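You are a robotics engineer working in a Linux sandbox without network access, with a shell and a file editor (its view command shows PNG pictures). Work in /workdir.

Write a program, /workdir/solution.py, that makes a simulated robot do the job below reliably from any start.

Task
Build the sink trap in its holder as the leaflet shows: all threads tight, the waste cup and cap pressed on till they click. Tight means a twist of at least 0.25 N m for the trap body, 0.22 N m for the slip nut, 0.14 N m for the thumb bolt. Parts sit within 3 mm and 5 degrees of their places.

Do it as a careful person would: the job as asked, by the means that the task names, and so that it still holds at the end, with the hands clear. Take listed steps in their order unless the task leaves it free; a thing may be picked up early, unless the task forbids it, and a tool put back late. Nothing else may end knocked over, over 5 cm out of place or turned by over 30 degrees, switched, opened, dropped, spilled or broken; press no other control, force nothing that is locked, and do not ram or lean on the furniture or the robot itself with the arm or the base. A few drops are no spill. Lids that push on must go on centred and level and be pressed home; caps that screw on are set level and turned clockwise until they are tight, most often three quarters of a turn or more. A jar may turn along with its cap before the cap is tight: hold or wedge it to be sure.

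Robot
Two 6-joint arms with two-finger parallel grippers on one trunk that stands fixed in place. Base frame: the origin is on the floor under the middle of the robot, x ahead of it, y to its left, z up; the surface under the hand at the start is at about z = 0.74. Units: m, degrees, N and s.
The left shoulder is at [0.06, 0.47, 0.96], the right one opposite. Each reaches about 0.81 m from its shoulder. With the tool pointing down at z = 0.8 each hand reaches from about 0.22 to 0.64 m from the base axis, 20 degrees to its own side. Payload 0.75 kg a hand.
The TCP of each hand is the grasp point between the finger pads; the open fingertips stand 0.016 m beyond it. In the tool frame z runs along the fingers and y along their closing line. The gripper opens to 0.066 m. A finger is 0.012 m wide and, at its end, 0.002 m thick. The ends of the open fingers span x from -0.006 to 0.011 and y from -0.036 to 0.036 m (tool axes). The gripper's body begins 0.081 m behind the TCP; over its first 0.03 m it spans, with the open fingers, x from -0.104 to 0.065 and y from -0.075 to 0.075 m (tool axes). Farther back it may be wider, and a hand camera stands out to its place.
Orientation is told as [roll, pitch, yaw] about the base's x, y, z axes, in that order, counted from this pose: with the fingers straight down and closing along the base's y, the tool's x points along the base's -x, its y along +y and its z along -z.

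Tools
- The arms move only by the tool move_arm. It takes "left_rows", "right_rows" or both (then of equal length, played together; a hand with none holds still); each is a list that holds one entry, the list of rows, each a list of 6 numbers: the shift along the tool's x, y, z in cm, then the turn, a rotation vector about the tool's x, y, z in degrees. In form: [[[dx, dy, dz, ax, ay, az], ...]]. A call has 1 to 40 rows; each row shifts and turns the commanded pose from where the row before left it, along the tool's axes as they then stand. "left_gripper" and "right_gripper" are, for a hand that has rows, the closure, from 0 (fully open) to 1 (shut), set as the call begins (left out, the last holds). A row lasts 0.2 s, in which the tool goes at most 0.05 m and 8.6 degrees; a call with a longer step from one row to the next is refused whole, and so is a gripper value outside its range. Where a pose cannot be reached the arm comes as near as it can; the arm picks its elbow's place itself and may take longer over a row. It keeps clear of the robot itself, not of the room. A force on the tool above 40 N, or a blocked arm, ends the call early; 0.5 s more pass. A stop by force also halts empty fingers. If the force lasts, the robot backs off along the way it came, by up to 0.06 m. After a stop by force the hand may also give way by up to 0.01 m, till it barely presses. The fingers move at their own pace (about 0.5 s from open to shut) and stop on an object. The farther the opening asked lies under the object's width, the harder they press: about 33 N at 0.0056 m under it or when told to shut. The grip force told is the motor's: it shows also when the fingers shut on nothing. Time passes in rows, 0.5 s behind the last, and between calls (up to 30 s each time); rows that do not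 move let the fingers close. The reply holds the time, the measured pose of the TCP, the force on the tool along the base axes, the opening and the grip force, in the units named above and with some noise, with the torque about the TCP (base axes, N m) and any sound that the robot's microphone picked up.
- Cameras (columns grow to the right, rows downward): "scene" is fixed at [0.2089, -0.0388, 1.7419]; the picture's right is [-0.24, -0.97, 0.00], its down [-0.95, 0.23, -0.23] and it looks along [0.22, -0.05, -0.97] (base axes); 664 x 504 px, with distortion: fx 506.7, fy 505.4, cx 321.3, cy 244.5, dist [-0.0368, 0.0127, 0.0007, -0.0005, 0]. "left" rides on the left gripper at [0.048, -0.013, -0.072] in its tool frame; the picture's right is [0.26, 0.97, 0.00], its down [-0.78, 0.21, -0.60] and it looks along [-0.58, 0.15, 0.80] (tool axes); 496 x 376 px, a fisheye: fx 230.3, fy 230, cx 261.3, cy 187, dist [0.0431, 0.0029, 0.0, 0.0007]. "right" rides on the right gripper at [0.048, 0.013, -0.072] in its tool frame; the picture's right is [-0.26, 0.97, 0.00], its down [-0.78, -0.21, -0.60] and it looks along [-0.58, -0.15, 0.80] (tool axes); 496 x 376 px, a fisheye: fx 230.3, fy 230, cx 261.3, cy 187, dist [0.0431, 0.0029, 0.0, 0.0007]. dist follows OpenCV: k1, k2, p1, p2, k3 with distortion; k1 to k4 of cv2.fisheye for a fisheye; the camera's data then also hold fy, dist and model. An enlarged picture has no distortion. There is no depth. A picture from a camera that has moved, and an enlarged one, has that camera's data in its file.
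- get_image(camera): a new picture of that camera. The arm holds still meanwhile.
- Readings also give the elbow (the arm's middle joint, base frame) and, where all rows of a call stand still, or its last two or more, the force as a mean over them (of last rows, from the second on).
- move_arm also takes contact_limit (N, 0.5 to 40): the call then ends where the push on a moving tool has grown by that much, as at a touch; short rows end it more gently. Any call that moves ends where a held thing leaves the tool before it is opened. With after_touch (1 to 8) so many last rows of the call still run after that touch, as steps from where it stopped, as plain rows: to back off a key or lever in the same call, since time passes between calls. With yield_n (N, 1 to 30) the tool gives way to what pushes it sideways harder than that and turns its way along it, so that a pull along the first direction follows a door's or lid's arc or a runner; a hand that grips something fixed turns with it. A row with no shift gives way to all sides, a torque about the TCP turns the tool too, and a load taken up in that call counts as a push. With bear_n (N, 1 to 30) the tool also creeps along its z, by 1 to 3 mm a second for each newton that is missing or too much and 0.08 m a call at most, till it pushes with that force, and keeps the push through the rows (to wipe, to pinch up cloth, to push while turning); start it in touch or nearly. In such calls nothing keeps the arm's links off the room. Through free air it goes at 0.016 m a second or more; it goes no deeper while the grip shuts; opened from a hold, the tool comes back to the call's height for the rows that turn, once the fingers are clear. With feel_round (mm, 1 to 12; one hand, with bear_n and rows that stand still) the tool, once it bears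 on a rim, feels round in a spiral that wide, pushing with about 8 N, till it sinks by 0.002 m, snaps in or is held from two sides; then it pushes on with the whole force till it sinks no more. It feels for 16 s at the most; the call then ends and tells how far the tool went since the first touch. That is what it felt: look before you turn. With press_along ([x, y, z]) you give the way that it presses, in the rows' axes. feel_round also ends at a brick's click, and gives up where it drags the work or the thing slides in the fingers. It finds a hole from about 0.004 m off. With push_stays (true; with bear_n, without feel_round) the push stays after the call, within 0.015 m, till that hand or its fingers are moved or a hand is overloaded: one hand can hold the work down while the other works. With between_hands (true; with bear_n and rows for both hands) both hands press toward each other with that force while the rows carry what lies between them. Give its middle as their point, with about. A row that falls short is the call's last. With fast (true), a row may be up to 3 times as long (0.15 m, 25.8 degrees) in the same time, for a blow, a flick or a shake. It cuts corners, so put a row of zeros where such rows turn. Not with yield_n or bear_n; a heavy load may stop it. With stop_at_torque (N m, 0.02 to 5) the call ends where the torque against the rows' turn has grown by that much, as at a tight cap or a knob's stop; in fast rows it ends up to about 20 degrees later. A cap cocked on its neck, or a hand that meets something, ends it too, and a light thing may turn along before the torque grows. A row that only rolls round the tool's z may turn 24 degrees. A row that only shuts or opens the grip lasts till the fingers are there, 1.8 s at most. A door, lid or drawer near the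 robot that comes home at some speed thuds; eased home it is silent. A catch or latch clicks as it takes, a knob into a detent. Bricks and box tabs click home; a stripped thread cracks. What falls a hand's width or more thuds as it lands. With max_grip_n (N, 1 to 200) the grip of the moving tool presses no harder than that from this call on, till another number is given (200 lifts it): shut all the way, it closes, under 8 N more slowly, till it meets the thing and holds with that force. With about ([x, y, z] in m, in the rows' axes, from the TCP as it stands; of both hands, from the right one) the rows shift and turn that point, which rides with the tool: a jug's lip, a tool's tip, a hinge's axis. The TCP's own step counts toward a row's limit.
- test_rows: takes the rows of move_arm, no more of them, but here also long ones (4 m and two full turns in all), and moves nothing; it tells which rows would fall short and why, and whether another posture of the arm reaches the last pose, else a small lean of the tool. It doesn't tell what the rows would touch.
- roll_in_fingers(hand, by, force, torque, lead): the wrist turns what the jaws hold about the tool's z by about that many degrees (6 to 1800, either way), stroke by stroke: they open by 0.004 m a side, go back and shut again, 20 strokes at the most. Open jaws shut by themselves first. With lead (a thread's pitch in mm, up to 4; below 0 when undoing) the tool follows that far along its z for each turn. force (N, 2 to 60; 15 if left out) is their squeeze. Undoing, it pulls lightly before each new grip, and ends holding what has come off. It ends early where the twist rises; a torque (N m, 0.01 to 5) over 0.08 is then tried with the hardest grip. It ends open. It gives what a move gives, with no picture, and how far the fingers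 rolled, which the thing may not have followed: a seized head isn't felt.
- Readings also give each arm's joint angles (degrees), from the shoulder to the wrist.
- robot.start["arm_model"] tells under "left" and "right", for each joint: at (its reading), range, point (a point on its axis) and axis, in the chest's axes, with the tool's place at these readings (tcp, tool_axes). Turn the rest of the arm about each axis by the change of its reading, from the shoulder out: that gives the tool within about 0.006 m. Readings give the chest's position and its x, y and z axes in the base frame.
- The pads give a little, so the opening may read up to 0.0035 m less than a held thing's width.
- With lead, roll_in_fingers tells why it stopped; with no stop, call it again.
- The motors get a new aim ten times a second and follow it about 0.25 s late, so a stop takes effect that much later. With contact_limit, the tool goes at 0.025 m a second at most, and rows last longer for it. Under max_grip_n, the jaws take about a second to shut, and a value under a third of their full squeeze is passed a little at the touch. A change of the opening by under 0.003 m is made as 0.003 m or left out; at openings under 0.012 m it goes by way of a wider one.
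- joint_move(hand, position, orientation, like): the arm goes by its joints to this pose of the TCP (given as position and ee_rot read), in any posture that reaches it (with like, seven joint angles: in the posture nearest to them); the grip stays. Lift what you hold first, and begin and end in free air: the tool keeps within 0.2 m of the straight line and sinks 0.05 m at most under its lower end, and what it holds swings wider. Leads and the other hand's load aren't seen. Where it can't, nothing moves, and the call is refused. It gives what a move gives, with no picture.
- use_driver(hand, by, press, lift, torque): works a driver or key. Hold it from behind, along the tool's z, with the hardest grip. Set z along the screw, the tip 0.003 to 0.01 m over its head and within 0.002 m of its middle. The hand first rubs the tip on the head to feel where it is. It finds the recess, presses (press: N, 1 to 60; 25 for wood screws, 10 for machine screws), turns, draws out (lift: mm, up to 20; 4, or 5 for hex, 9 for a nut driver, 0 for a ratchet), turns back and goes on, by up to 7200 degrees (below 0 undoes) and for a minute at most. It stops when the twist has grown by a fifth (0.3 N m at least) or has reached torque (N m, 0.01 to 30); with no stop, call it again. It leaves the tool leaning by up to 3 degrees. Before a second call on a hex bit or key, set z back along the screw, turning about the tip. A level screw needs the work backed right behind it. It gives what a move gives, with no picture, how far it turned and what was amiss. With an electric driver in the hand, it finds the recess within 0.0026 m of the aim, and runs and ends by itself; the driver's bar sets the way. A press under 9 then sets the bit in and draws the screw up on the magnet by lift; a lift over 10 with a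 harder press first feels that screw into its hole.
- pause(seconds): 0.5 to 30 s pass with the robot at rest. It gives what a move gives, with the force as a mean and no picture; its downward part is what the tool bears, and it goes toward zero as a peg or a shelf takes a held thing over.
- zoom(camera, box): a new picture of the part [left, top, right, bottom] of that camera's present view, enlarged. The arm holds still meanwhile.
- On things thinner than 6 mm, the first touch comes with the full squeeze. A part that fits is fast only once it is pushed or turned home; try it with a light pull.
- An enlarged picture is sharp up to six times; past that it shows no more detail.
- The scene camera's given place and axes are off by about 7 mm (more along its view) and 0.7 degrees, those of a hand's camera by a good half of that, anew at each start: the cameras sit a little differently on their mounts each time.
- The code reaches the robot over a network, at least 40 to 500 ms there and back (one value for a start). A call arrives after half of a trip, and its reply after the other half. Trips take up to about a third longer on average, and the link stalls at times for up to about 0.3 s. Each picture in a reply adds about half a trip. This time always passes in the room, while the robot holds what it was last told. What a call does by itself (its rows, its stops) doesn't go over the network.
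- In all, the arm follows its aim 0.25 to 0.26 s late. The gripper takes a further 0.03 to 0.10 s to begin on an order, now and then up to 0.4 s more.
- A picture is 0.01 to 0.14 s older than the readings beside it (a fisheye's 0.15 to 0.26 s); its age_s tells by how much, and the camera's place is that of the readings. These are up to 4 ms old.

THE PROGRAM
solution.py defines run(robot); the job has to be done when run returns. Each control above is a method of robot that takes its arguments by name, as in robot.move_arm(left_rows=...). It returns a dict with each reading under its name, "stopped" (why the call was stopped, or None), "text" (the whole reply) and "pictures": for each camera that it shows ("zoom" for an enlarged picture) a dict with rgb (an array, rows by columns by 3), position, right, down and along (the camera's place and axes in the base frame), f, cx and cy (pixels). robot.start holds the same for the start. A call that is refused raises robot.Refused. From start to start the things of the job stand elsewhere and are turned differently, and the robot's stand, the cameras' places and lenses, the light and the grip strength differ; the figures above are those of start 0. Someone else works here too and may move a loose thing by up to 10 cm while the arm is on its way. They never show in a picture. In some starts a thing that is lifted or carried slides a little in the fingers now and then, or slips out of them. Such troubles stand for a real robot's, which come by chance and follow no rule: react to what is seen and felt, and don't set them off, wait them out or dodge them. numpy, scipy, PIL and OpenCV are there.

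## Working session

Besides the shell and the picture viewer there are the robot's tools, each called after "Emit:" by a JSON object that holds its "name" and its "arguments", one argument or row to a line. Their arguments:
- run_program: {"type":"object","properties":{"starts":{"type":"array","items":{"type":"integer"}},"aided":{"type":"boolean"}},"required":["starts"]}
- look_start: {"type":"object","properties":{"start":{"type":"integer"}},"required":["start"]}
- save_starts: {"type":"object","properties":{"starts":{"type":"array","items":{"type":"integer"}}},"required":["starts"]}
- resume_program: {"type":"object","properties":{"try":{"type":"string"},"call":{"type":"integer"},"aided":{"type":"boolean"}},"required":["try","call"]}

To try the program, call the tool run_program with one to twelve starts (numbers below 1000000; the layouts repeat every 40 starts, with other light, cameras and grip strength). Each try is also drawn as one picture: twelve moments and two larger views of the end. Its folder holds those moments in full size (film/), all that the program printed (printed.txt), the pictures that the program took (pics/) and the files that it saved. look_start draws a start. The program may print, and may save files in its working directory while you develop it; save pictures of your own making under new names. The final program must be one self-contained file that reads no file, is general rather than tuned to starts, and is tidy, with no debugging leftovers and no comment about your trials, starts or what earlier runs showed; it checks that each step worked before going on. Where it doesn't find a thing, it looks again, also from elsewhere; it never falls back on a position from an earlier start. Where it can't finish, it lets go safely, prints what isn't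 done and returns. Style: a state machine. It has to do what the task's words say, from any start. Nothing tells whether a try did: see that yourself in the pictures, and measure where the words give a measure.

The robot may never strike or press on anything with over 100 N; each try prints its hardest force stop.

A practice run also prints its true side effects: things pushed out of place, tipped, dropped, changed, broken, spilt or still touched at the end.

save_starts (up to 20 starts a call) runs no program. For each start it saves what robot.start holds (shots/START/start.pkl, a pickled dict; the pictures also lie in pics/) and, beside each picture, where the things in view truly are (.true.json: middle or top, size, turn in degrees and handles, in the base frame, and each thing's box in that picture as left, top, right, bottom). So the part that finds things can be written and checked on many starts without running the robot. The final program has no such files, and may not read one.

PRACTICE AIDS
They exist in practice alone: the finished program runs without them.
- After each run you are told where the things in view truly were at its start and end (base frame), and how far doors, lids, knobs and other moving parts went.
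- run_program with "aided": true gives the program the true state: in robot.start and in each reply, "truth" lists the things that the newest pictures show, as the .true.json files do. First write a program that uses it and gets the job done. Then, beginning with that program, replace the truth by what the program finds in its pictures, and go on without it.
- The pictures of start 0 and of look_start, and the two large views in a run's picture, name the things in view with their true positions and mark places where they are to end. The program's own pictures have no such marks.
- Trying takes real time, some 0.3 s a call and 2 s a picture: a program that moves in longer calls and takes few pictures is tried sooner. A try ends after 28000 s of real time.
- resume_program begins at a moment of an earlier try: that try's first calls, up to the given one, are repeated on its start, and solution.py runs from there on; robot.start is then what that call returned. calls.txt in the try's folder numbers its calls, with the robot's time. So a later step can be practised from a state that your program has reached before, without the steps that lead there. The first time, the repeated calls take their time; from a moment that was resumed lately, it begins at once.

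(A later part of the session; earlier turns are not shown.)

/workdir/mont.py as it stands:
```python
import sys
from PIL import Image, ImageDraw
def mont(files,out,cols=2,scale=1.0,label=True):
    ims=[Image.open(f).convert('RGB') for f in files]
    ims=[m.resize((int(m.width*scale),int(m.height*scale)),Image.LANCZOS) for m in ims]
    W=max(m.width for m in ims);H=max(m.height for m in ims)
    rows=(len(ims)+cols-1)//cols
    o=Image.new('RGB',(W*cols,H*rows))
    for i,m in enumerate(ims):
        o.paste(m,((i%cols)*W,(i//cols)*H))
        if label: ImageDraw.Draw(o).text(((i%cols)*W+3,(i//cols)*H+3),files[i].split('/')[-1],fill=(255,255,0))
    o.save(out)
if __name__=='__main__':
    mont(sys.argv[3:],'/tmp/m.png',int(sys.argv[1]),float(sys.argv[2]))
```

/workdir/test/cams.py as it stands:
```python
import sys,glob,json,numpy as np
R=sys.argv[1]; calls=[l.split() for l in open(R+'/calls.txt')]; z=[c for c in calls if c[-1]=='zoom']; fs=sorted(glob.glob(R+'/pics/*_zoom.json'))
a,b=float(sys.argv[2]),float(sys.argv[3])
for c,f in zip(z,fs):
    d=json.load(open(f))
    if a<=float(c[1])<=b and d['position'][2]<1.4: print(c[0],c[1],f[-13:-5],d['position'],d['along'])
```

Emit:
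{"name": "run_program", "arguments": {
  "starts": [356,351,327,328,332,336,340,344,348,349,357,358],
  "aided": false
}}

```text
start 356: the program ran to its end; ended at 1701 s after 747 calls; force stops 0; side effects: none; picture: runs/052_start356/film.png
truly, at the start (base frame, m): sediment cup middle [0.553, 0.01, 0.776], turned -90.0 degrees; sealing ring middle [0.458, 0.01, 0.757], turned -90.0 degrees; dip tube middle [0.347, -0.067, 0.795], turned 145.0 degrees; red washer middle [0.4, 0.084, 0.751], turned -14.0 degrees; sealing ring middle [0.458, -0.24, 0.757], turned -90.0 degrees; waste strainer middle [0.545, -0.365, 0.756], turned -60.0 degrees; trap body middle [0.538, 0.105, 0.782], turned -90.0 degrees; slip nut middle [0.317, -0.181, 0.756], turned -106.0 degrees; waste cup middle [0.553, -0.24, 0.768], turned -90.0 degrees; thumb bolt middle [0.398, -0.146, 0.758], turned 99.0 degrees; waste cap middle [0.362, -0.312, 0.755], turned 56.0 degrees; blue work board middle [0.468, -0.115, 0.751], turned -90.0 degrees; trap holder middle [0.503, -0.115, 0.762], turned -90.0 degrees; sink trap leaflet middle [0.753, -0.172, 0.873], turned -85.0 degrees
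truly, at the end (base frame, m): sediment cup middle [0.504, -0.114, 0.786], turned 0.0 degrees; sealing ring middle [0.504, -0.114, 0.804], turned -99.0 degrees; dip tube middle [0.504, -0.114, 0.886], turned -146.0 degrees; red washer middle [0.504, -0.114, 0.877], turned 38.0 degrees; sealing ring middle [0.503, -0.115, 0.959], turned -144.0 degrees; waste strainer middle [0.504, -0.115, 0.955], turned -45.0 degrees; trap body middle [0.489, -0.114, 0.84], turned -90.0 degrees; slip nut middle [0.504, -0.114, 0.875], turned 150.0 degrees; waste cup middle [0.504, -0.114, 0.94], turned 150.0 degrees; thumb bolt middle [0.504, -0.114, 0.958], turned -42.0 degrees; waste cap middle [0.504, -0.114, 0.977], turned 120.0 degrees
sediment cup: done
lower sealing ring: done
trap body: done
dip tube: done
red washer: done
slip nut: done
waste cup: done
upper sealing ring: done
waste strainer: done
thumb bolt: done
waste cap: done
The sink trap is built.

start 351: the program ran to its end; ended at 1692 s after 768 calls; force stops 0; side effects: none; picture: runs/052_start351/film.png
truly, at the start (base frame, m): sediment cup middle [0.586, 0.018, 0.776], turned 94.0 degrees; sealing ring middle [0.508, 0.01, 0.757], turned -90.0 degrees; dip tube middle [0.403, 0.124, 0.795], turned -16.0 degrees; red washer middle [0.503, 0.113, 0.751], turned -142.0 degrees; sealing ring middle [0.508, -0.24, 0.757], turned -90.0 degrees; waste strainer middle [0.596, -0.36, 0.756], turned 166.0 degrees; trap body middle [0.594, 0.164, 0.774], turned 90.0 degrees; slip nut middle [0.395, -0.135, 0.758], turned -107.0 degrees; waste cup middle [0.603, -0.24, 0.768], turned -90.0 degrees; thumb bolt middle [0.515, -0.371, 0.758], turned 23.0 degrees; waste cap middle [0.44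, -0.249, 0.755], turned -11.0 degrees; blue work board middle [0.518, -0.115, 0.751], turned -90.0 degrees; trap holder middle [0.553, -0.115, 0.762], turned -90.0 degrees
truly, at the end (base frame, m): sediment cup middle [0.553, -0.115, 0.786], turned -1.0 degrees; sealing ring middle [0.552, -0.115, 0.804], turned -24.0 degrees; dip tube middle [0.553, -0.115, 0.886], turned -77.0 degrees; red washer middle [0.553, -0.115, 0.877], turned 162.0 degrees; sealing ring middle [0.554, -0.115, 0.959], turned 168.0 degrees; waste strainer middle [0.554, -0.115, 0.955], turned -135.0 degrees; trap body middle [0.538, -0.114, 0.84], turned -93.0 degrees; slip nut middle [0.553, -0.115, 0.875], turned -19.0 degrees; waste cup middle [0.553, -0.115, 0.94], turned -68.0 degrees; thumb bolt middle [0.553, -0.115, 0.958], turned -158.0 degrees; waste cap middle [0.553, -0.115, 0.977], turned -71.0 degrees
sediment cup: done
lower sealing ring: done
trap body: done
dip tube: done
red washer: done
slip nut: done
waste cup: done
upper sealing ring: done
waste strainer: done
thumb bolt: done
waste cap: done
The sink trap is built.

start 327: the program ran to its end; ended at 1913 s after 828 calls; force stops 0; side effects: none; picture: runs/052_start327/film.png
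truly, at the start (base frame, m): sediment cup middle [0.498, 0.042, 0.776], turned 84.0 degrees; sealing ring middle [0.408, 0.01, 0.757], turned -90.0 degrees; dip tube middle [0.401, 0.087, 0.795], turned -88.0 degrees; red washer middle [0.329, 0.116, 0.751], turned -28.0 degrees; sealing ring middle [0.408, -0.24, 0.757], turned -90.0 degrees; waste strainer middle [0.476, -0.322, 0.756], turned 35.0 degrees; trap body middle [0.49, 0.139, 0.776], turned 77.0 degrees; slip nut middle [0.323, -0.07, 0.758], turned -90.0 degrees; waste cup middle [0.503, -0.24, 0.768], turned -90.0 degrees; thumb bolt middle [0.296, 0.01, 0.758], turned 2.0 degrees; waste cap middle [0.321, -0.223, 0.755], turned 47.0 degrees; trap holder middle [0.453, -0.115, 0.762], turned -90.0 degrees; blue work board middle [0.418, -0.115, 0.751], turned -90.0 degrees; sink trap leaflet middle [0.701, -0.13, 0.873], turned -83.0 degrees
truly, at the end (base frame, m): sediment cup middle [0.454, -0.114, 0.786], turned 0.0 degrees; sealing ring middle [0.453, -0.114, 0.804], turned -79.0 degrees; dip tube middle [0.454, -0.114, 0.886], turned 173.0 degrees; red washer middle [0.454, -0.114, 0.877], turned -46.0 degrees; sealing ring middle [0.454, -0.114, 0.959], turned -66.0 degrees; waste strainer middle [0.454, -0.114, 0.955], turned 100.0 degrees; trap body middle [0.439, -0.114, 0.84], turned -91.0 degrees; slip nut middle [0.454, -0.114, 0.875], turned -47.0 degrees; waste cup middle [0.454, -0.114, 0.94], turned 124.0 degrees; thumb bolt middle [0.454, -0.114, 0.958], turned -82.0 degrees; waste cap middle [0.454, -0.114, 0.977], turned -65.0 degrees
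sediment cup: done
lower sealing ring: done
trap body: done
dip tube: done
red washer: done
slip nut: done
waste cup: done
upper sealing ring: done
waste strainer: done
thumb bolt: the right arm was stopped: stopped in row 8 (right hand): the held thing left the tool; the commanded pose is now the measured one
thumb bolt: done
waste cap: done
The sink trap is built.

start 328: the program ran to its end; ended at 1427 s after 807 calls; force stops 0; side effects: none; picture: runs/052_start328/film.png
truly, at the start (base frame, m): sediment cup middle [0.503, 0.16, 0.776], turned -90.0 degrees; sealing ring middle [0.408, 0.16, 0.757], turned -90.0 degrees; dip tube middle [0.391, 0.297, 0.795], turned -128.0 degrees; red washer middle [0.271, -0.004, 0.749], turned 70.0 degrees; sealing ring middle [0.408, -0.09, 0.757], turned -90.0 degrees; waste strainer middle [0.519, -0.192, 0.756], turned 16.0 degrees; trap body middle [0.488, 0.255, 0.782], turned -90.0 degrees; slip nut middle [0.291, 0.082, 0.758], turned 24.0 degrees; waste cup middle [0.503, -0.09, 0.768], turned -90.0 degrees; thumb bolt middle [0.286, -0.089, 0.758], turned -141.0 degrees; waste cap middle [0.303, -0.185, 0.755], turned 167.0 degrees; trap holder middle [0.453, 0.035, 0.762], turned -90.0 degrees; blue work board middle [0.418, 0.035, 0.751], turned -90.0 degrees; sink trap leaflet middle [0.701, 0.046, 0.873], turned -91.0 degrees
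truly, at the end (base frame, m): sediment cup middle [0.453, 0.035, 0.786], turned -91.0 degrees; sealing ring middle [0.453, 0.036, 0.804], turned 134.0 degrees; dip tube middle [0.453, 0.035, 0.886], turned 85.0 degrees; red washer middle [0.453, 0.034, 0.877], turned -17.0 degrees; sealing ring middle [0.452, 0.035, 0.959], turned -57.0 degrees; waste strainer middle [0.452, 0.035, 0.955], turned 69.0 degrees; trap body middle [0.438, 0.035, 0.84], turned -90.0 degrees; slip nut middle [0.453, 0.035, 0.875], turned 57.0 degrees; waste cup middle [0.453, 0.035, 0.94], turned -144.0 degrees; thumb bolt middle [0.453, 0.035, 0.958], turned -71.0 degrees; waste cap middle [0.453, 0.035, 0.977], turned 91.0 degrees
sediment cup: done
lower sealing ring: done
trap body: done
dip tube: done
red washer: done
slip nut: done
waste cup: done
upper sealing ring: done
waste strainer: done
thumb bolt: done
waste cap: done
The sink trap is built.

start 332: the program ran to its end; ended at 1552 s after 786 calls; force stops 0; side effects: none; picture: runs/052_start332/film.png
truly, at the start (base frame, m): sediment cup middle [0.503, 0.11, 0.776], turned -90.0 degrees; sealing ring middle [0.408, 0.11, 0.757], turned -90.0 degrees; dip tube middle [0.31, 0.159, 0.795], turned -108.0 degrees; red washer middle [0.277, 0.248, 0.748], turned -64.0 degrees; sealing ring middle [0.408, -0.14, 0.757], turned -90.0 degrees; waste strainer middle [0.498, -0.251, 0.756], turned 93.0 degrees; trap body middle [0.471, 0.216, 0.776], turned -82.0 degrees; slip nut middle [0.288, 0.019, 0.758], turned -110.0 degrees; waste cup middle [0.503, -0.14, 0.768], turned -90.0 degrees; thumb bolt middle [0.347, -0.196, 0.758], turned 148.0 degrees; waste cap middle [0.288, -0.269, 0.755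], turned -46.0 degrees; trap holder middle [0.453, -0.015, 0.762], turned -90.0 degrees; blue work board middle [0.418, -0.015, 0.751], turned -90.0 degrees; sink trap leaflet middle [0.704, 0.016, 0.873], turned -85.0 degrees
truly, at the end (base frame, m): sediment cup middle [0.454, -0.016, 0.786], turned 180.0 degrees; sealing ring middle [0.455, -0.015, 0.804], turned -137.0 degrees; dip tube middle [0.454, -0.016, 0.886], turned 145.0 degrees; red washer middle [0.454, -0.016, 0.877], turned 4.0 degrees; sealing ring middle [0.454, -0.017, 0.959], turned -14.0 degrees; waste strainer middle [0.455, -0.017, 0.955], turned 134.0 degrees; trap body middle [0.439, -0.016, 0.84], turned -88.0 degrees; slip nut middle [0.454, -0.016, 0.875], turned -28.0 degrees; waste cup middle [0.454, -0.016, 0.94], turned 179.0 degrees; thumb bolt middle [0.454, -0.016, 0.958], turned -33.0 degrees; waste cap middle [0.454, -0.016, 0.977], turned -115.0 degrees
sediment cup: done
lower sealing ring: done
trap body: done
dip tube: done
red washer: done
slip nut: done
waste cup: done
upper sealing ring: done
waste strainer: done
thumb bolt: done
waste cap: done
The sink trap is built.

start 336: the program ran to its end; ended at 2178 s after 434 calls; force stops 0; side effects: none; picture: runs/052_start336/film.png
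truly, at the start (base frame, m): sediment cup middle [0.553, 0.079, 0.776], turned -15.0 degrees; sealing ring middle [0.458, 0.06, 0.757], turned -90.0 degrees; dip tube middle [0.379, 0.191, 0.795], turned 76.0 degrees; red washer middle [0.354, 0.042, 0.751], turned 163.0 degrees; sealing ring middle [0.458, -0.19, 0.757], turned -90.0 degrees; waste strainer middle [0.542, -0.335, 0.755], turned 86.0 degrees; trap body middle [0.584, 0.202, 0.776], turned 43.0 degrees; slip nut middle [0.336, -0.064, 0.758], turned -12.0 degrees; waste cup middle [0.544, -0.236, 0.768], turned 47.0 degrees; thumb bolt middle [0.36, -0.142, 0.758], turned 52.0 degrees; waste cap middle [0.336, -0.23, 0.755], turned 104.0 degrees; blue work board middle [0.468, -0.065, 0.751], turned -90.0 degrees; trap holder middle [0.503, -0.065, 0.762], turned -90.0 degrees; sink trap leaflet middle [0.755, -0.091, 0.873], turned -94.0 degrees
truly, at the end (base frame, m): sediment cup middle [0.507, -0.059, 0.797], turned -40.0 degrees; sealing ring middle [0.458, 0.06, 0.757], turned -90.0 degrees; dip tube middle [0.379, 0.191, 0.795], turned 76.0 degrees; red washer middle [0.354, 0.042, 0.751], turned 163.0 degrees; sealing ring middle [0.458, -0.19, 0.757], turned -90.0 degrees; waste strainer middle [0.542, -0.335, 0.755], turned 86.0 degrees; trap body middle [0.584, 0.202, 0.776], turned 43.0 degrees; slip nut middle [0.336, -0.064, 0.758], turned -12.0 degrees; waste cup middle [0.544, -0.236, 0.768], turned 47.0 degrees; thumb bolt middle [0.362, -0.14, 0.758], turned 61.0 degrees; waste cap middle [0.336, -0.23, 0.755], turned 104.0 degrees
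sediment cup: the left arm was stopped: stopped in row 18 (left hand): the held thing left the tool; the commanded pose is now the measured one
sediment cup: it is not where it was
sediment cup: it is nowhere to be seen
sediment cup: it is nowhere to be seen
sediment cup: it is nowhere to be seen
sediment cup: it is not where it was
sediment cup: it is not where it was
sediment cup: it is nowhere to be seen
sediment cup: the hand cannot get at it
sediment cup: it is nowhere to be seen
Not done: sediment cup, lower sealing ring, trap body, dip tube, red washer, slip nut, waste cup, upper sealing ring, waste strainer, thumb bolt, waste cap

start 340: the program ran to its end; ended at 1618 s after 746 calls; force stops 0; side effects: none; picture: runs/052_start340/film.png
truly, at the start (base frame, m): sediment cup middle [0.487, 0.059, 0.776], turned -107.0 degrees; sealing ring middle [0.408, 0.06, 0.757], turned -90.0 degrees; dip tube middle [0.306, -0.08, 0.795], turned -144.0 degrees; red washer middle [0.286, 0.127, 0.751], turned 92.0 degrees; sealing ring middle [0.408, -0.19, 0.757], turned -90.0 degrees; waste strainer middle [0.483, -0.318, 0.756], turned 72.0 degrees; trap body middle [0.501, 0.19, 0.776], turned -178.0 degrees; slip nut middle [0.306, 0.002, 0.758], turned -18.0 degrees; waste cup middle [0.531, -0.206, 0.768], turned 6.0 degrees; thumb bolt middle [0.35, 0.067, 0.758], turned -13.0 degrees; waste cap middle [0.299, -0.202, 0.755], turned 86.0 degrees; blue work board middle [0.418, -0.065, 0.751], turned -90.0 degrees; trap holder middle [0.453, -0.065, 0.762], turned -90.0 degrees; sink trap leaflet middle [0.676, -0.074, 0.873], turned -90.0 degrees
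truly, at the end (base frame, m): sediment cup middle [0.453, -0.065, 0.786], turned 180.0 degrees; sealing ring middle [0.454, -0.065, 0.804], turned -142.0 degrees; dip tube middle [0.453, -0.065, 0.886], turned 87.0 degrees; red washer middle [0.453, -0.065, 0.877], turned -154.0 degrees; sealing ring middle [0.454, -0.066, 0.959], turned -62.0 degrees; waste strainer middle [0.453, -0.065, 0.955], turned 105.0 degrees; trap body middle [0.438, -0.065, 0.84], turned -89.0 degrees; slip nut middle [0.453, -0.065, 0.875], turned -75.0 degrees; waste cup middle [0.453, -0.065, 0.94], turned 32.0 degrees; thumb bolt middle [0.453, -0.065, 0.958], turned 171.0 degrees; waste cap middle [0.453, -0.065, 0.977], turned -7.0 degrees
sediment cup: done
lower sealing ring: done
trap body: done
dip tube: done
red washer: done
slip nut: done
waste cup: it is not where it was
waste cup: done
upper sealing ring: done
waste strainer: done
thumb bolt: done
waste cap: done
The sink trap is built.

start 344: the program ran to its end; ended at 1457 s after 739 calls; force stops 0; side effects: none; picture: runs/052_start344/film.png
truly, at the start (base frame, m): sediment cup middle [0.553, 0.11, 0.776], turned -90.0 degrees; sealing ring middle [0.458, 0.11, 0.757], turned -90.0 degrees; dip tube middle [0.451, 0.227, 0.795], turned -100.0 degrees; red washer middle [0.345, 0.136, 0.751], turned 11.0 degrees; sealing ring middle [0.458, -0.14, 0.757], turned -90.0 degrees; waste strainer middle [0.592, -0.294, 0.753], turned -30.0 degrees; trap body middle [0.621, 0.239, 0.768], turned 177.0 degrees; slip nut middle [0.382, 0.228, 0.758], turned -35.0 degrees; waste cup middle [0.577, -0.165, 0.768], turned 26.0 degrees; thumb bolt middle [0.388, -0.165, 0.758], turned 56.0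 degrees; waste cap middle [0.325, -0.146, 0.754], turned 87.0 degrees; blue work board middle [0.468, -0.015, 0.751], turned -90.0 degrees; trap holder middle [0.503, -0.015, 0.762], turned -90.0 degrees
truly, at the end (base frame, m): sediment cup middle [0.504, -0.014, 0.786], turned -90.0 degrees; sealing ring middle [0.505, -0.013, 0.804], turned -158.0 degrees; dip tube middle [0.504, -0.015, 0.886], turned 132.0 degrees; red washer middle [0.504, -0.014, 0.877], turned 93.0 degrees; sealing ring middle [0.504, -0.014, 0.959], turned -127.0 degrees; waste strainer middle [0.504, -0.014, 0.955], turned 45.0 degrees; trap body middle [0.489, -0.014, 0.84], turned -90.0 degrees; slip nut middle [0.504, -0.014, 0.875], turned 13.0 degrees; waste cup middle [0.504, -0.015, 0.939], turned -14.0 degrees; thumb bolt middle [0.504, -0.015, 0.958], turned -116.0 degrees; waste cap middle [0.504, -0.015, 0.977], turned -19.0 degrees
sediment cup: done
lower sealing ring: done
trap body: done
dip tube: done
red washer: done
slip nut: done
waste cup: done
upper sealing ring: done
waste strainer: done
thumb bolt: done
waste cap: done
The sink trap is built.

start 348: the program ran to its end; ended at 1641 s after 896 calls; force stops 0; side effects: none; picture: runs/052_start348/film.png
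truly, at the start (base frame, m): sediment cup middle [0.553, 0.11, 0.776], turned -90.0 degrees; sealing ring middle [0.458, 0.11, 0.757], turned -90.0 degrees; dip tube middle [0.355, 0.249, 0.795], turned -107.0 degrees; red washer middle [0.384, 0.148, 0.751], turned 99.0 degrees; sealing ring middle [0.458, -0.14, 0.757], turned -90.0 degrees; waste strainer middle [0.554, -0.255, 0.756], turned 75.0 degrees; trap body middle [0.512, 0.206, 0.776], turned -169.0 degrees; slip nut middle [0.314, 0.087, 0.755], turned 145.0 degrees; waste cup middle [0.54, -0.167, 0.768], turned -173.0 degrees; thumb bolt middle [0.486, -0.224, 0.758], turned 31.0 degrees; waste cap middle [0.425, -0.256, 0.755], turned 5.0 degrees; blue work board middle [0.468, -0.015, 0.751], turned -90.0 degrees; trap holder middle [0.503, -0.015, 0.762], turned -90.0 degrees
truly, at the end (base frame, m): sediment cup middle [0.504, -0.014, 0.786], turned 180.0 degrees; sealing ring middle [0.503, -0.014, 0.804], turned -147.0 degrees; dip tube middle [0.504, -0.014, 0.886], turned -176.0 degrees; red washer middle [0.504, -0.014, 0.877], turned 149.0 degrees; sealing ring middle [0.503, -0.014, 0.959], turned -22.0 degrees; waste strainer middle [0.504, -0.014, 0.955], turned 156.0 degrees; trap body middle [0.489, -0.014, 0.84], turned -91.0 degrees; slip nut middle [0.504, -0.014, 0.875], turned 71.0 degrees; waste cup middle [0.504, -0.014, 0.94], turned 126.0 degrees; thumb bolt middle [0.504, -0.014, 0.958], turned -123.0 degrees; waste cap middle [0.504, -0.014, 0.977], turned -43.0 degrees
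sediment cup: done
lower sealing ring: done
trap body: done
dip tube: done
red washer: done
slip nut: done
waste cup: done
upper sealing ring: done
waste strainer: done
thumb bolt: the right arm was stopped: stopped in row 11 (right hand): the held thing left the tool; the commanded pose is now the measured one
thumb bolt: done
waste cap: it is not where it was
waste cap: done
The sink trap is built.

start 349: the program ran to its end; ended at 2589 s after 1053 calls; force stops 0; side effects: none; picture: runs/052_start349/film.png
truly, at the start (base frame, m): sediment cup middle [0.553, 0.11, 0.776], turned -90.0 degrees; sealing ring middle [0.458, 0.11, 0.757], turned -90.0 degrees; dip tube middle [0.346, 0.22, 0.795], turned -122.0 degrees; red washer middle [0.437, 0.186, 0.751], turned 64.0 degrees; sealing ring middle [0.458, -0.14, 0.757], turned -90.0 degrees; waste strainer middle [0.573, -0.249, 0.756], turned -72.0 degrees; trap body middle [0.541, 0.238, 0.776], turned -154.0 degrees; slip nut middle [0.391, -0.191, 0.758], turned -3.0 degrees; waste cup middle [0.553, -0.14, 0.768], turned -90.0 degrees; thumb bolt middle [0.366, 0.153, 0.758], turned 60.0 degrees; waste cap middle [0.482, -0.234, 0.755], turned -156.0 degrees; blue work board middle [0.468, -0.015, 0.751], turned -90.0 degrees; trap holder middle [0.503, -0.015, 0.762], turned -90.0 degrees
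truly, at the end (base frame, m): sediment cup middle [0.504, -0.014, 0.786], turned -90.0 degrees; sealing ring middle [0.503, -0.014, 0.804], turned 174.0 degrees; dip tube middle [0.504, -0.014, 0.886], turned -65.0 degrees; red washer middle [0.504, -0.014, 0.877], turned -29.0 degrees; sealing ring middle [0.504, -0.014, 0.959], turned -32.0 degrees; waste strainer middle [0.504, -0.014, 0.955], turned -13.0 degrees; trap body middle [0.489, -0.014, 0.84], turned -91.0 degrees; slip nut middle [0.504, -0.014, 0.875], turned -80.0 degrees; waste cup middle [0.504, -0.014, 0.939], turned -133.0 degrees; thumb bolt middle [0.504, -0.014, 0.958], turned -169.0 degrees; waste cap middle [0.514, -0.026, 0.98], turned -135.0 degrees
sediment cup: done
lower sealing ring: done
trap body: done
dip tube: done
red washer: done
slip nut: done
waste cup: done
upper sealing ring: the right arm was stopped: stopped in row 8 (right hand): the held thing left the tool; the commanded pose is now the measured one
upper sealing ring: done
waste strainer: done
thumb bolt: done
waste cap: the right arm was stopped: stopped in row 32 (right hand): the held thing left the tool; the commanded pose is now the measured one
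waste cap: it is not where it was
waste cap: no hand can take it from where it lies
waste cap: it is nowhere to be seen
waste cap: it is not where it was
waste cap: no hand can take it from where it lies
waste cap: no hand can take it from where it lies
waste cap: no hand can take it from where it lies
waste cap: it is not where it was
waste cap: the right hand's camera does not see what it should
Not done: waste cap

start 357: the program ran to its end; ended at 1765 s after 752 calls; force stops 0; side effects: none; picture: runs/052_start357/film.png
truly, at the start (base frame, m): sediment cup middle [0.553, 0.11, 0.776], turned -90.0 degrees; sealing ring middle [0.458, 0.11, 0.757], turned -90.0 degrees; dip tube middle [0.411, 0.244, 0.795], turned -139.0 degrees; red washer middle [0.379, 0.089, 0.751], turned -6.0 degrees; sealing ring middle [0.458, -0.14, 0.757], turned -90.0 degrees; waste strainer middle [0.551, -0.294, 0.753], turned -74.0 degrees; trap body middle [0.569, 0.208, 0.776], turned 145.0 degrees; slip nut middle [0.373, 0.03, 0.758], turned -90.0 degrees; waste cup middle [0.532, -0.179, 0.768], turned -87.0 degrees; thumb bolt middle [0.332, -0.176, 0.758], turned -158.0 degrees; waste cap middle [0.321, -0.048, 0.753], turned -31.0 degrees; blue work board middle [0.468, -0.015, 0.751], turned -90.0 degrees; trap holder middle [0.503, -0.015, 0.762], turned -90.0 degrees
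truly, at the end (base frame, m): sediment cup middle [0.504, -0.016, 0.786], turned 180.0 degrees; sealing ring middle [0.503, -0.016, 0.804], turned -135.0 degrees; dip tube middle [0.504, -0.016, 0.886], turned 128.0 degrees; red washer middle [0.503, -0.015, 0.877], turned 80.0 degrees; sealing ring middle [0.503, -0.016, 0.959], turned -35.0 degrees; waste strainer middle [0.503, -0.016, 0.955], turned 17.0 degrees; trap body middle [0.489, -0.016, 0.84], turned -89.0 degrees; slip nut middle [0.504, -0.016, 0.875], turned -45.0 degrees; waste cup middle [0.504, -0.016, 0.94], turned -146.0 degrees; thumb bolt middle [0.504, -0.016, 0.958], turned -144.0 degrees; waste cap middle [0.504, -0.016, 0.977], turned -114.0 degrees
sediment cup: done
lower sealing ring: done
trap body: done
dip tube: done
red washer: done
slip nut: done
waste cup: done
upper sealing ring: done
waste strainer: done
thumb bolt: done
waste cap: done
The sink trap is built.

start 358: the program ran to its end; ended at 2178 s after 883 calls; force stops 0; side effects: none; picture: runs/052_start358/film.png
truly, at the start (base frame, m): sediment cup middle [0.503, 0.11, 0.776], turned -90.0 degrees; sealing ring middle [0.408, 0.11, 0.757], turned -90.0 degrees; dip tube middle [0.392, 0.209, 0.795], turned 170.0 degrees; red washer middle [0.277, 0.188, 0.751], turned 54.0 degrees; sealing ring middle [0.408, -0.14, 0.757], turned -90.0 degrees; waste strainer middle [0.49, -0.278, 0.756], turned 53.0 degrees; trap body middle [0.479, 0.215, 0.776], turned -159.0 degrees; slip nut middle [0.295, -0.14, 0.758], turned 109.0 degrees; waste cup middle [0.503, -0.14, 0.768], turned -90.0 degrees; thumb bolt middle [0.255, -0.339, 0.75], turned -112.0 degrees; waste cap middle [0.37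, -0.285, 0.754], turned -15.0 degrees; blue work board middle [0.418, -0.015, 0.751], turned -90.0 degrees; trap holder middle [0.453, -0.015, 0.762], turned -90.0 degrees; sink trap leaflet middle [0.693, 0.099, 0.873], turned -85.0 degrees
truly, at the end (base frame, m): sediment cup middle [0.453, -0.015, 0.786], turned -90.0 degrees; sealing ring middle [0.453, -0.015, 0.804], turned 142.0 degrees; dip tube middle [0.453, -0.015, 0.886], turned -130.0 degrees; red washer middle [0.453, -0.015, 0.877], turned 136.0 degrees; sealing ring middle [0.453, -0.015, 0.959], turned 151.0 degrees; waste strainer middle [0.452, -0.015, 0.955], turned 56.0 degrees; trap body middle [0.438, -0.015, 0.84], turned -90.0 degrees; slip nut middle [0.453, -0.015, 0.875], turned 30.0 degrees; waste cup middle [0.453, -0.015, 0.94], turned -114.0 degrees; thumb bolt middle [0.453, -0.015, 0.958], turned 128.0 degrees; waste cap middle [0.453, -0.015, 0.977], turned 66.0 degrees
sediment cup: done
lower sealing ring: it is not where it was
lower sealing ring: the fingers closed to 1 mm on it
lower sealing ring: done
trap body: done
dip tube: done
red washer: done
slip nut: done
waste cup: it is not where it was
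waste cup: done
upper sealing ring: done
waste strainer: done
thumb bolt: done
waste cap: done
The sink trap is built.
```

```bash
cd /workdir; python3 test/cams.py runs/052_start336 60 420 | head -30; echo; python3 test/cams.py runs/052_start349 1500 2600 | head -50
```

```text
26 71.1 033_zoom [0.5042, 0.2081, 0.8778] [0.4991, -0.8539, -0.1474]
28 74.9 035_zoom [0.5085, 0.1834, 0.8548] [0.4962, -0.8518, -0.1682]
35 88.3 044_zoom [0.5157, 0.1652, 0.8688] [0.4929, -0.8547, -0.1632]
53 131.8 066_zoom [0.3903, -0.0906, 0.8954] [0.9101, 0.0612, -0.4099]
55 141.9 069_zoom [0.5075, -0.1937, 0.8959] [0.1814, 0.9222, -0.3413]
57 152.2 072_zoom [0.3943, -0.0818, 0.9107] [0.913, 0.0697, -0.402]
60 164.7 076_zoom [0.406, 0.0314, 0.9141] [0.8172, 0.3887, -0.4256]
63 186.4 080_zoom [0.4693, -0.1204, 0.9167] [0.8179, -0.395, -0.4184]
66 206.1 084_zoom [0.4907, 0.199, 0.9146] [0.6025, -0.7153, -0.3539]
68 219.3 087_zoom [0.3185, 0.0182, 0.9188] [0.3916, -0.8477, -0.3579]
70 235.4 090_zoom [0.4671, 0.1659, 0.9177] [-0.5271, -0.7859, -0.3233]
73 257.3 094_zoom [0.4691, -0.3065, 0.9154] [0.8188, -0.4048, -0.4071]
76 274.4 098_zoom [0.2813, -0.5175, 0.9183] [0.6411, 0.6907, -0.3345]
79 287.9 101_zoom [0.4493, -0.1901, 0.9104] [0.411, -0.7772, -0.4765]
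81 290.8 104_zoom [0.448, -0.1881, 0.9098] [0.4115, -0.7726, -0.4835]
98 322.6 123_zoom [0.5455, -0.2105, 0.8677] [-0.0605, 0.991, -0.1194]
100 332.5 125_zoom [0.3855, -0.0905, 0.9045] [0.9123, 0.0611, -0.4048]
102 335.3 127_zoom [0.3879, -0.0831, 0.8966] [0.9114, 0.0665, -0.4061]
104 339.1 129_zoom [0.3599, -0.2281, 0.9156] [0.8141, -0.4118, -0.4096]
106 357.9 132_zoom [0.4984, -0.3129, 0.9219] [0.6241, 0.7029, -0.3411]
109 379.7 136_zoom [0.5333, 0.1828, 0.9173] [0.5957, -0.7246, -0.3467]
112 404.0 140_zoom [0.3891, -0.3387, 0.9183] [-0.0414, 0.9417, -0.334]

679 1520.0 315_zoom [0.4384, 0.0424, 0.9955] [0.7045, -0.632, -0.3227]
690 1545.0 317_zoom [0.4383, 0.0428, 0.9883] [0.707, -0.6309, -0.3196]
700 1568.2 333_zoom [0.4166, 0.0735, 0.9735] [0.7052, -0.6387, -0.3077]
711 1593.3 336_zoom [0.4335, -0.3053, 0.855] [-0.305, 0.9047, -0.2974]
722 1618.2 338_zoom [0.4273, -0.2878, 0.8256] [-0.3096, 0.9073, -0.2843]
740 1649.3 345_zoom [0.4203, -0.2733, 0.8448] [-0.3129, 0.9036, -0.2923]
767 1689.4 348_zoom [0.4461, -0.0766, 1.019] [0.6786, 0.653, -0.3364]
784 1716.7 350_zoom [0.4441, -0.0768, 1.0017] [0.6772, 0.6481, -0.3484]
787 1734.5 354_zoom [0.4445, -0.076, 0.9922] [0.6833, 0.6386, -0.3538]
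789 1738.0 358_zoom [0.4446, -0.0744, 0.9954] [0.6876, 0.6375, -0.3475]
805 1768.4 362_zoom [0.4414, -0.0769, 0.9899] [0.6882, 0.6398, -0.3421]
811 1788.5 377_zoom [0.3844, -0.0394, 0.9777] [0.9303, 0.1121, -0.3491]
812 1789.1 379_zoom [0.4927, -0.1385, 0.9867] [0.1257, 0.938, -0.323]
813 1789.7 381_zoom [0.4941, -0.1196, 0.9565] [0.1275, 0.9378, -0.3229]
814 1790.3 400_zoom [0.4944, -0.1033, 0.9328] [0.1205, 0.9392, -0.3215]
815 1790.9 412_zoom [0.4935, -0.1041, 0.9312] [0.1261, 0.9378, -0.3233]
816 1791.5 427_zoom [0.4947, -0.1033, 0.9303] [0.1192, 0.9396, -0.3209]
817 1792.2 440_zoom [0.4927, -0.104, 0.9285] [0.1234, 0.9386, -0.3223]
818 1792.7 451_zoom [0.4938, -0.1034, 0.9276] [0.1254, 0.939, -0.3205]
819 1793.3 463_zoom [0.494, -0.1034, 0.9277] [0.1274, 0.938, -0.3223]
821 1806.9 487_zoom [0.3811, -0.0244, 0.964] [0.9387, 0.0025, -0.3446]
824 1820.6 489_zoom [0.5375, -0.2612, 0.8714] [0.1414, 0.9407, -0.3084]
827 1834.4 491_zoom [0.5407, -0.2436, 0.8458] [0.134, 0.9412, -0.3103]
830 1847.7 499_zoom [0.5404, -0.2281, 0.8583] [0.136, 0.9391, -0.3158]
832 1854.8 501_zoom [0.4441, -0.0828, 1.0323] [0.6716, 0.6589, -0.339]
834 1858.9 505_zoom [0.4437, -0.0774, 1.0156] [0.6779, 0.6512, -0.3409]
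836 1865.4 510_zoom [0.4442, -0.0795, 1.0105] [0.6713, 0.6584, -0.3404]
840 1879.5 520_zoom [0.421, -0.1065, 1.0309] [0.6734, 0.6336, -0.3809]
842 1883.7 522_zoom [0.4429, -0.2608, 0.8561] [0.3643, 0.8764, -0.3149]
844 1892.9 524_zoom [0.446, -0.2424, 0.8279] [0.3621, 0.8775, -0.3144]
845 1893.5 532_zoom [0.4508, -0.2278, 0.8387] [0.3634, 0.8774, -0.3131]
860 1937.1 549_zoom [0.3439, -0.1289, 0.8495] [0.8591, -0.4052, -0.3128]
863 1949.5 551_zoom [0.3629, -0.1348, 0.8255] [0.8613, -0.4039, -0.3081]
865 1958.6 559_zoom [0.3797, -0.1376, 0.8369] [0.8648, -0.3976, -0.3067]
866 1959.3 561_zoom [0.4437, -0.0776, 1.0355] [0.835, 0.4287, -0.3451]
867 1960.0 563_zoom [0.4445, -0.079, 1.0176] [0.8436, 0.4158, -0.3396]
868 1960.6 567_zoom [0.445, -0.0782, 1.0109] [0.8455, 0.4135, -0.3379]
869 1961.2 576_zoom [0.4151, -0.0966, 1.0595] [0.8469, 0.4176, -0.3291]
870 1961.9 578_zoom [0.4628, -0.2095, 0.8583] [0.8604, -0.4032, -0.3117]
871 1962.5 580_zoom [0.4808, -0.2152, 0.8294] [0.8611, -0.4062, -0.3059]
872 1963.1 588_zoom [0.496, -0.2183, 0.8471] [0.8578, -0.4105, -0.3091]
873 1963.7 590_zoom [0.4418, -0.0808, 1.0509] [0.6836, 0.6496, -0.3329]
875 1976.0 592_zoom [0.4425, -0.0791, 1.0322] [0.6838, 0.6503, -0.331]
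878 1989.5 596_zoom [0.4425, -0.079, 1.0235] [0.6862, 0.6481, -0.3303]
880 1993.5 601_zoom [0.4192, -0.1084, 1.0559] [0.6856, 0.6519, -0.324]
883 2006.7 605_zoom [0.3759, 0.2214, 0.8943] [-0.1751, -0.0141, -0.9844]
886 2023.7 607_zoom [0.379, 0.2016, 0.8664] [-0.1797, -0.0515, -0.9824]
889 2039.2 613_zoom [0.3806, 0.1848, 0.8836] [-0.1827, -0.049, -0.982]
891 2051.4 617_zoom [0.4125, 0.0058, 1.0331] [0.9707, -0.2359, -0.0449]
893 2062.9 620_zoom [0.4109, 0.0044, 1.0143] [0.971, -0.2363, -0.0385]
```

```bash
cd /workdir; md5sum solution.py; wc -l src/*; ls runs/052_start336/pics | tail -5; tail -30 runs/052_start336/printed.txt; echo ------; tail -30 runs/052_start349/printed.txt
```

```text
e2316f02abfd9b26f9ad054842f595ea  solution.py
   190 src/a_geometry.py
   249 src/b_shapes.py
   296 src/c_vision.py
   286 src/d_arm.py
   221 src/e_parts.py
   301 src/f_seeing.py
    96 src/g_looking.py
   287 src/h_planning.py
   350 src/i_hands.py
   272 src/j_job.py
   133 src/z_dev.py
  2681 total
482_zoom.png
485_zoom.json
485_zoom.png
488_zoom.json
488_zoom.png
sediment cup: the left arm was stopped: stopped in row 18 (left hand): the held thing left the tool; the commanded pose is now the measured one
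sediment cup: it is not where it was
sediment cup: it is nowhere to be seen
sediment cup: it is nowhere to be seen
sediment cup: it is nowhere to be seen
sediment cup: it is not where it was
sediment cup: it is not where it was
sediment cup: it is nowhere to be seen
sediment cup: the hand cannot get at it
sediment cup: it is nowhere to be seen
Not done: sediment cup, lower sealing ring, trap body, dip tube, red washer, slip nut, waste cup, upper sealing ring, waste strainer, thumb bolt, waste cap
------
sediment cup: done
lower sealing ring: done
trap body: done
dip tube: done
red washer: done
slip nut: done
waste cup: done
upper sealing ring: the right arm was stopped: stopped in row 8 (right hand): the held thing left the tool; the commanded pose is now the measured one
upper sealing ring: done
waste strainer: done
thumb bolt: done
waste cap: the right arm was stopped: stopped in row 32 (right hand): the held thing left the tool; the commanded pose is now the measured one
waste cap: it is not where it was
waste cap: no hand can take it from where it lies
waste cap: it is nowhere to be seen
waste cap: it is not where it was
waste cap: no hand can take it from where it lies
waste cap: no hand can take it from where it lies
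waste cap: no hand can take it from where it lies
waste cap: it is not where it was
waste cap: the right hand's camera does not see what it should
Not done: waste cap
```

```bash
cd /workdir; python3 mont.py 3 0.8 runs/052_start336/pics/066_zoom.png runs/052_start336/pics/069_zoom.png runs/052_start336/pics/072_zoom.png $(ls runs/052_start349/pics/*.png | sort -V | tail -6); ls runs/052_start349/pics/*.png | sort -V | tail -8
```

```text
runs/052_start349/pics/1101_zoom.png
runs/052_start349/pics/1103_zoom.png
runs/052_start349/pics/1106_zoom.png
runs/052_start349/pics/1108_zoom.png
runs/052_start349/pics/1110_zoom.png
runs/052_start349/pics/1113_zoom.png
runs/052_start349/pics/1115_zoom.png
runs/052_start349/pics/1118_zoom.png
```

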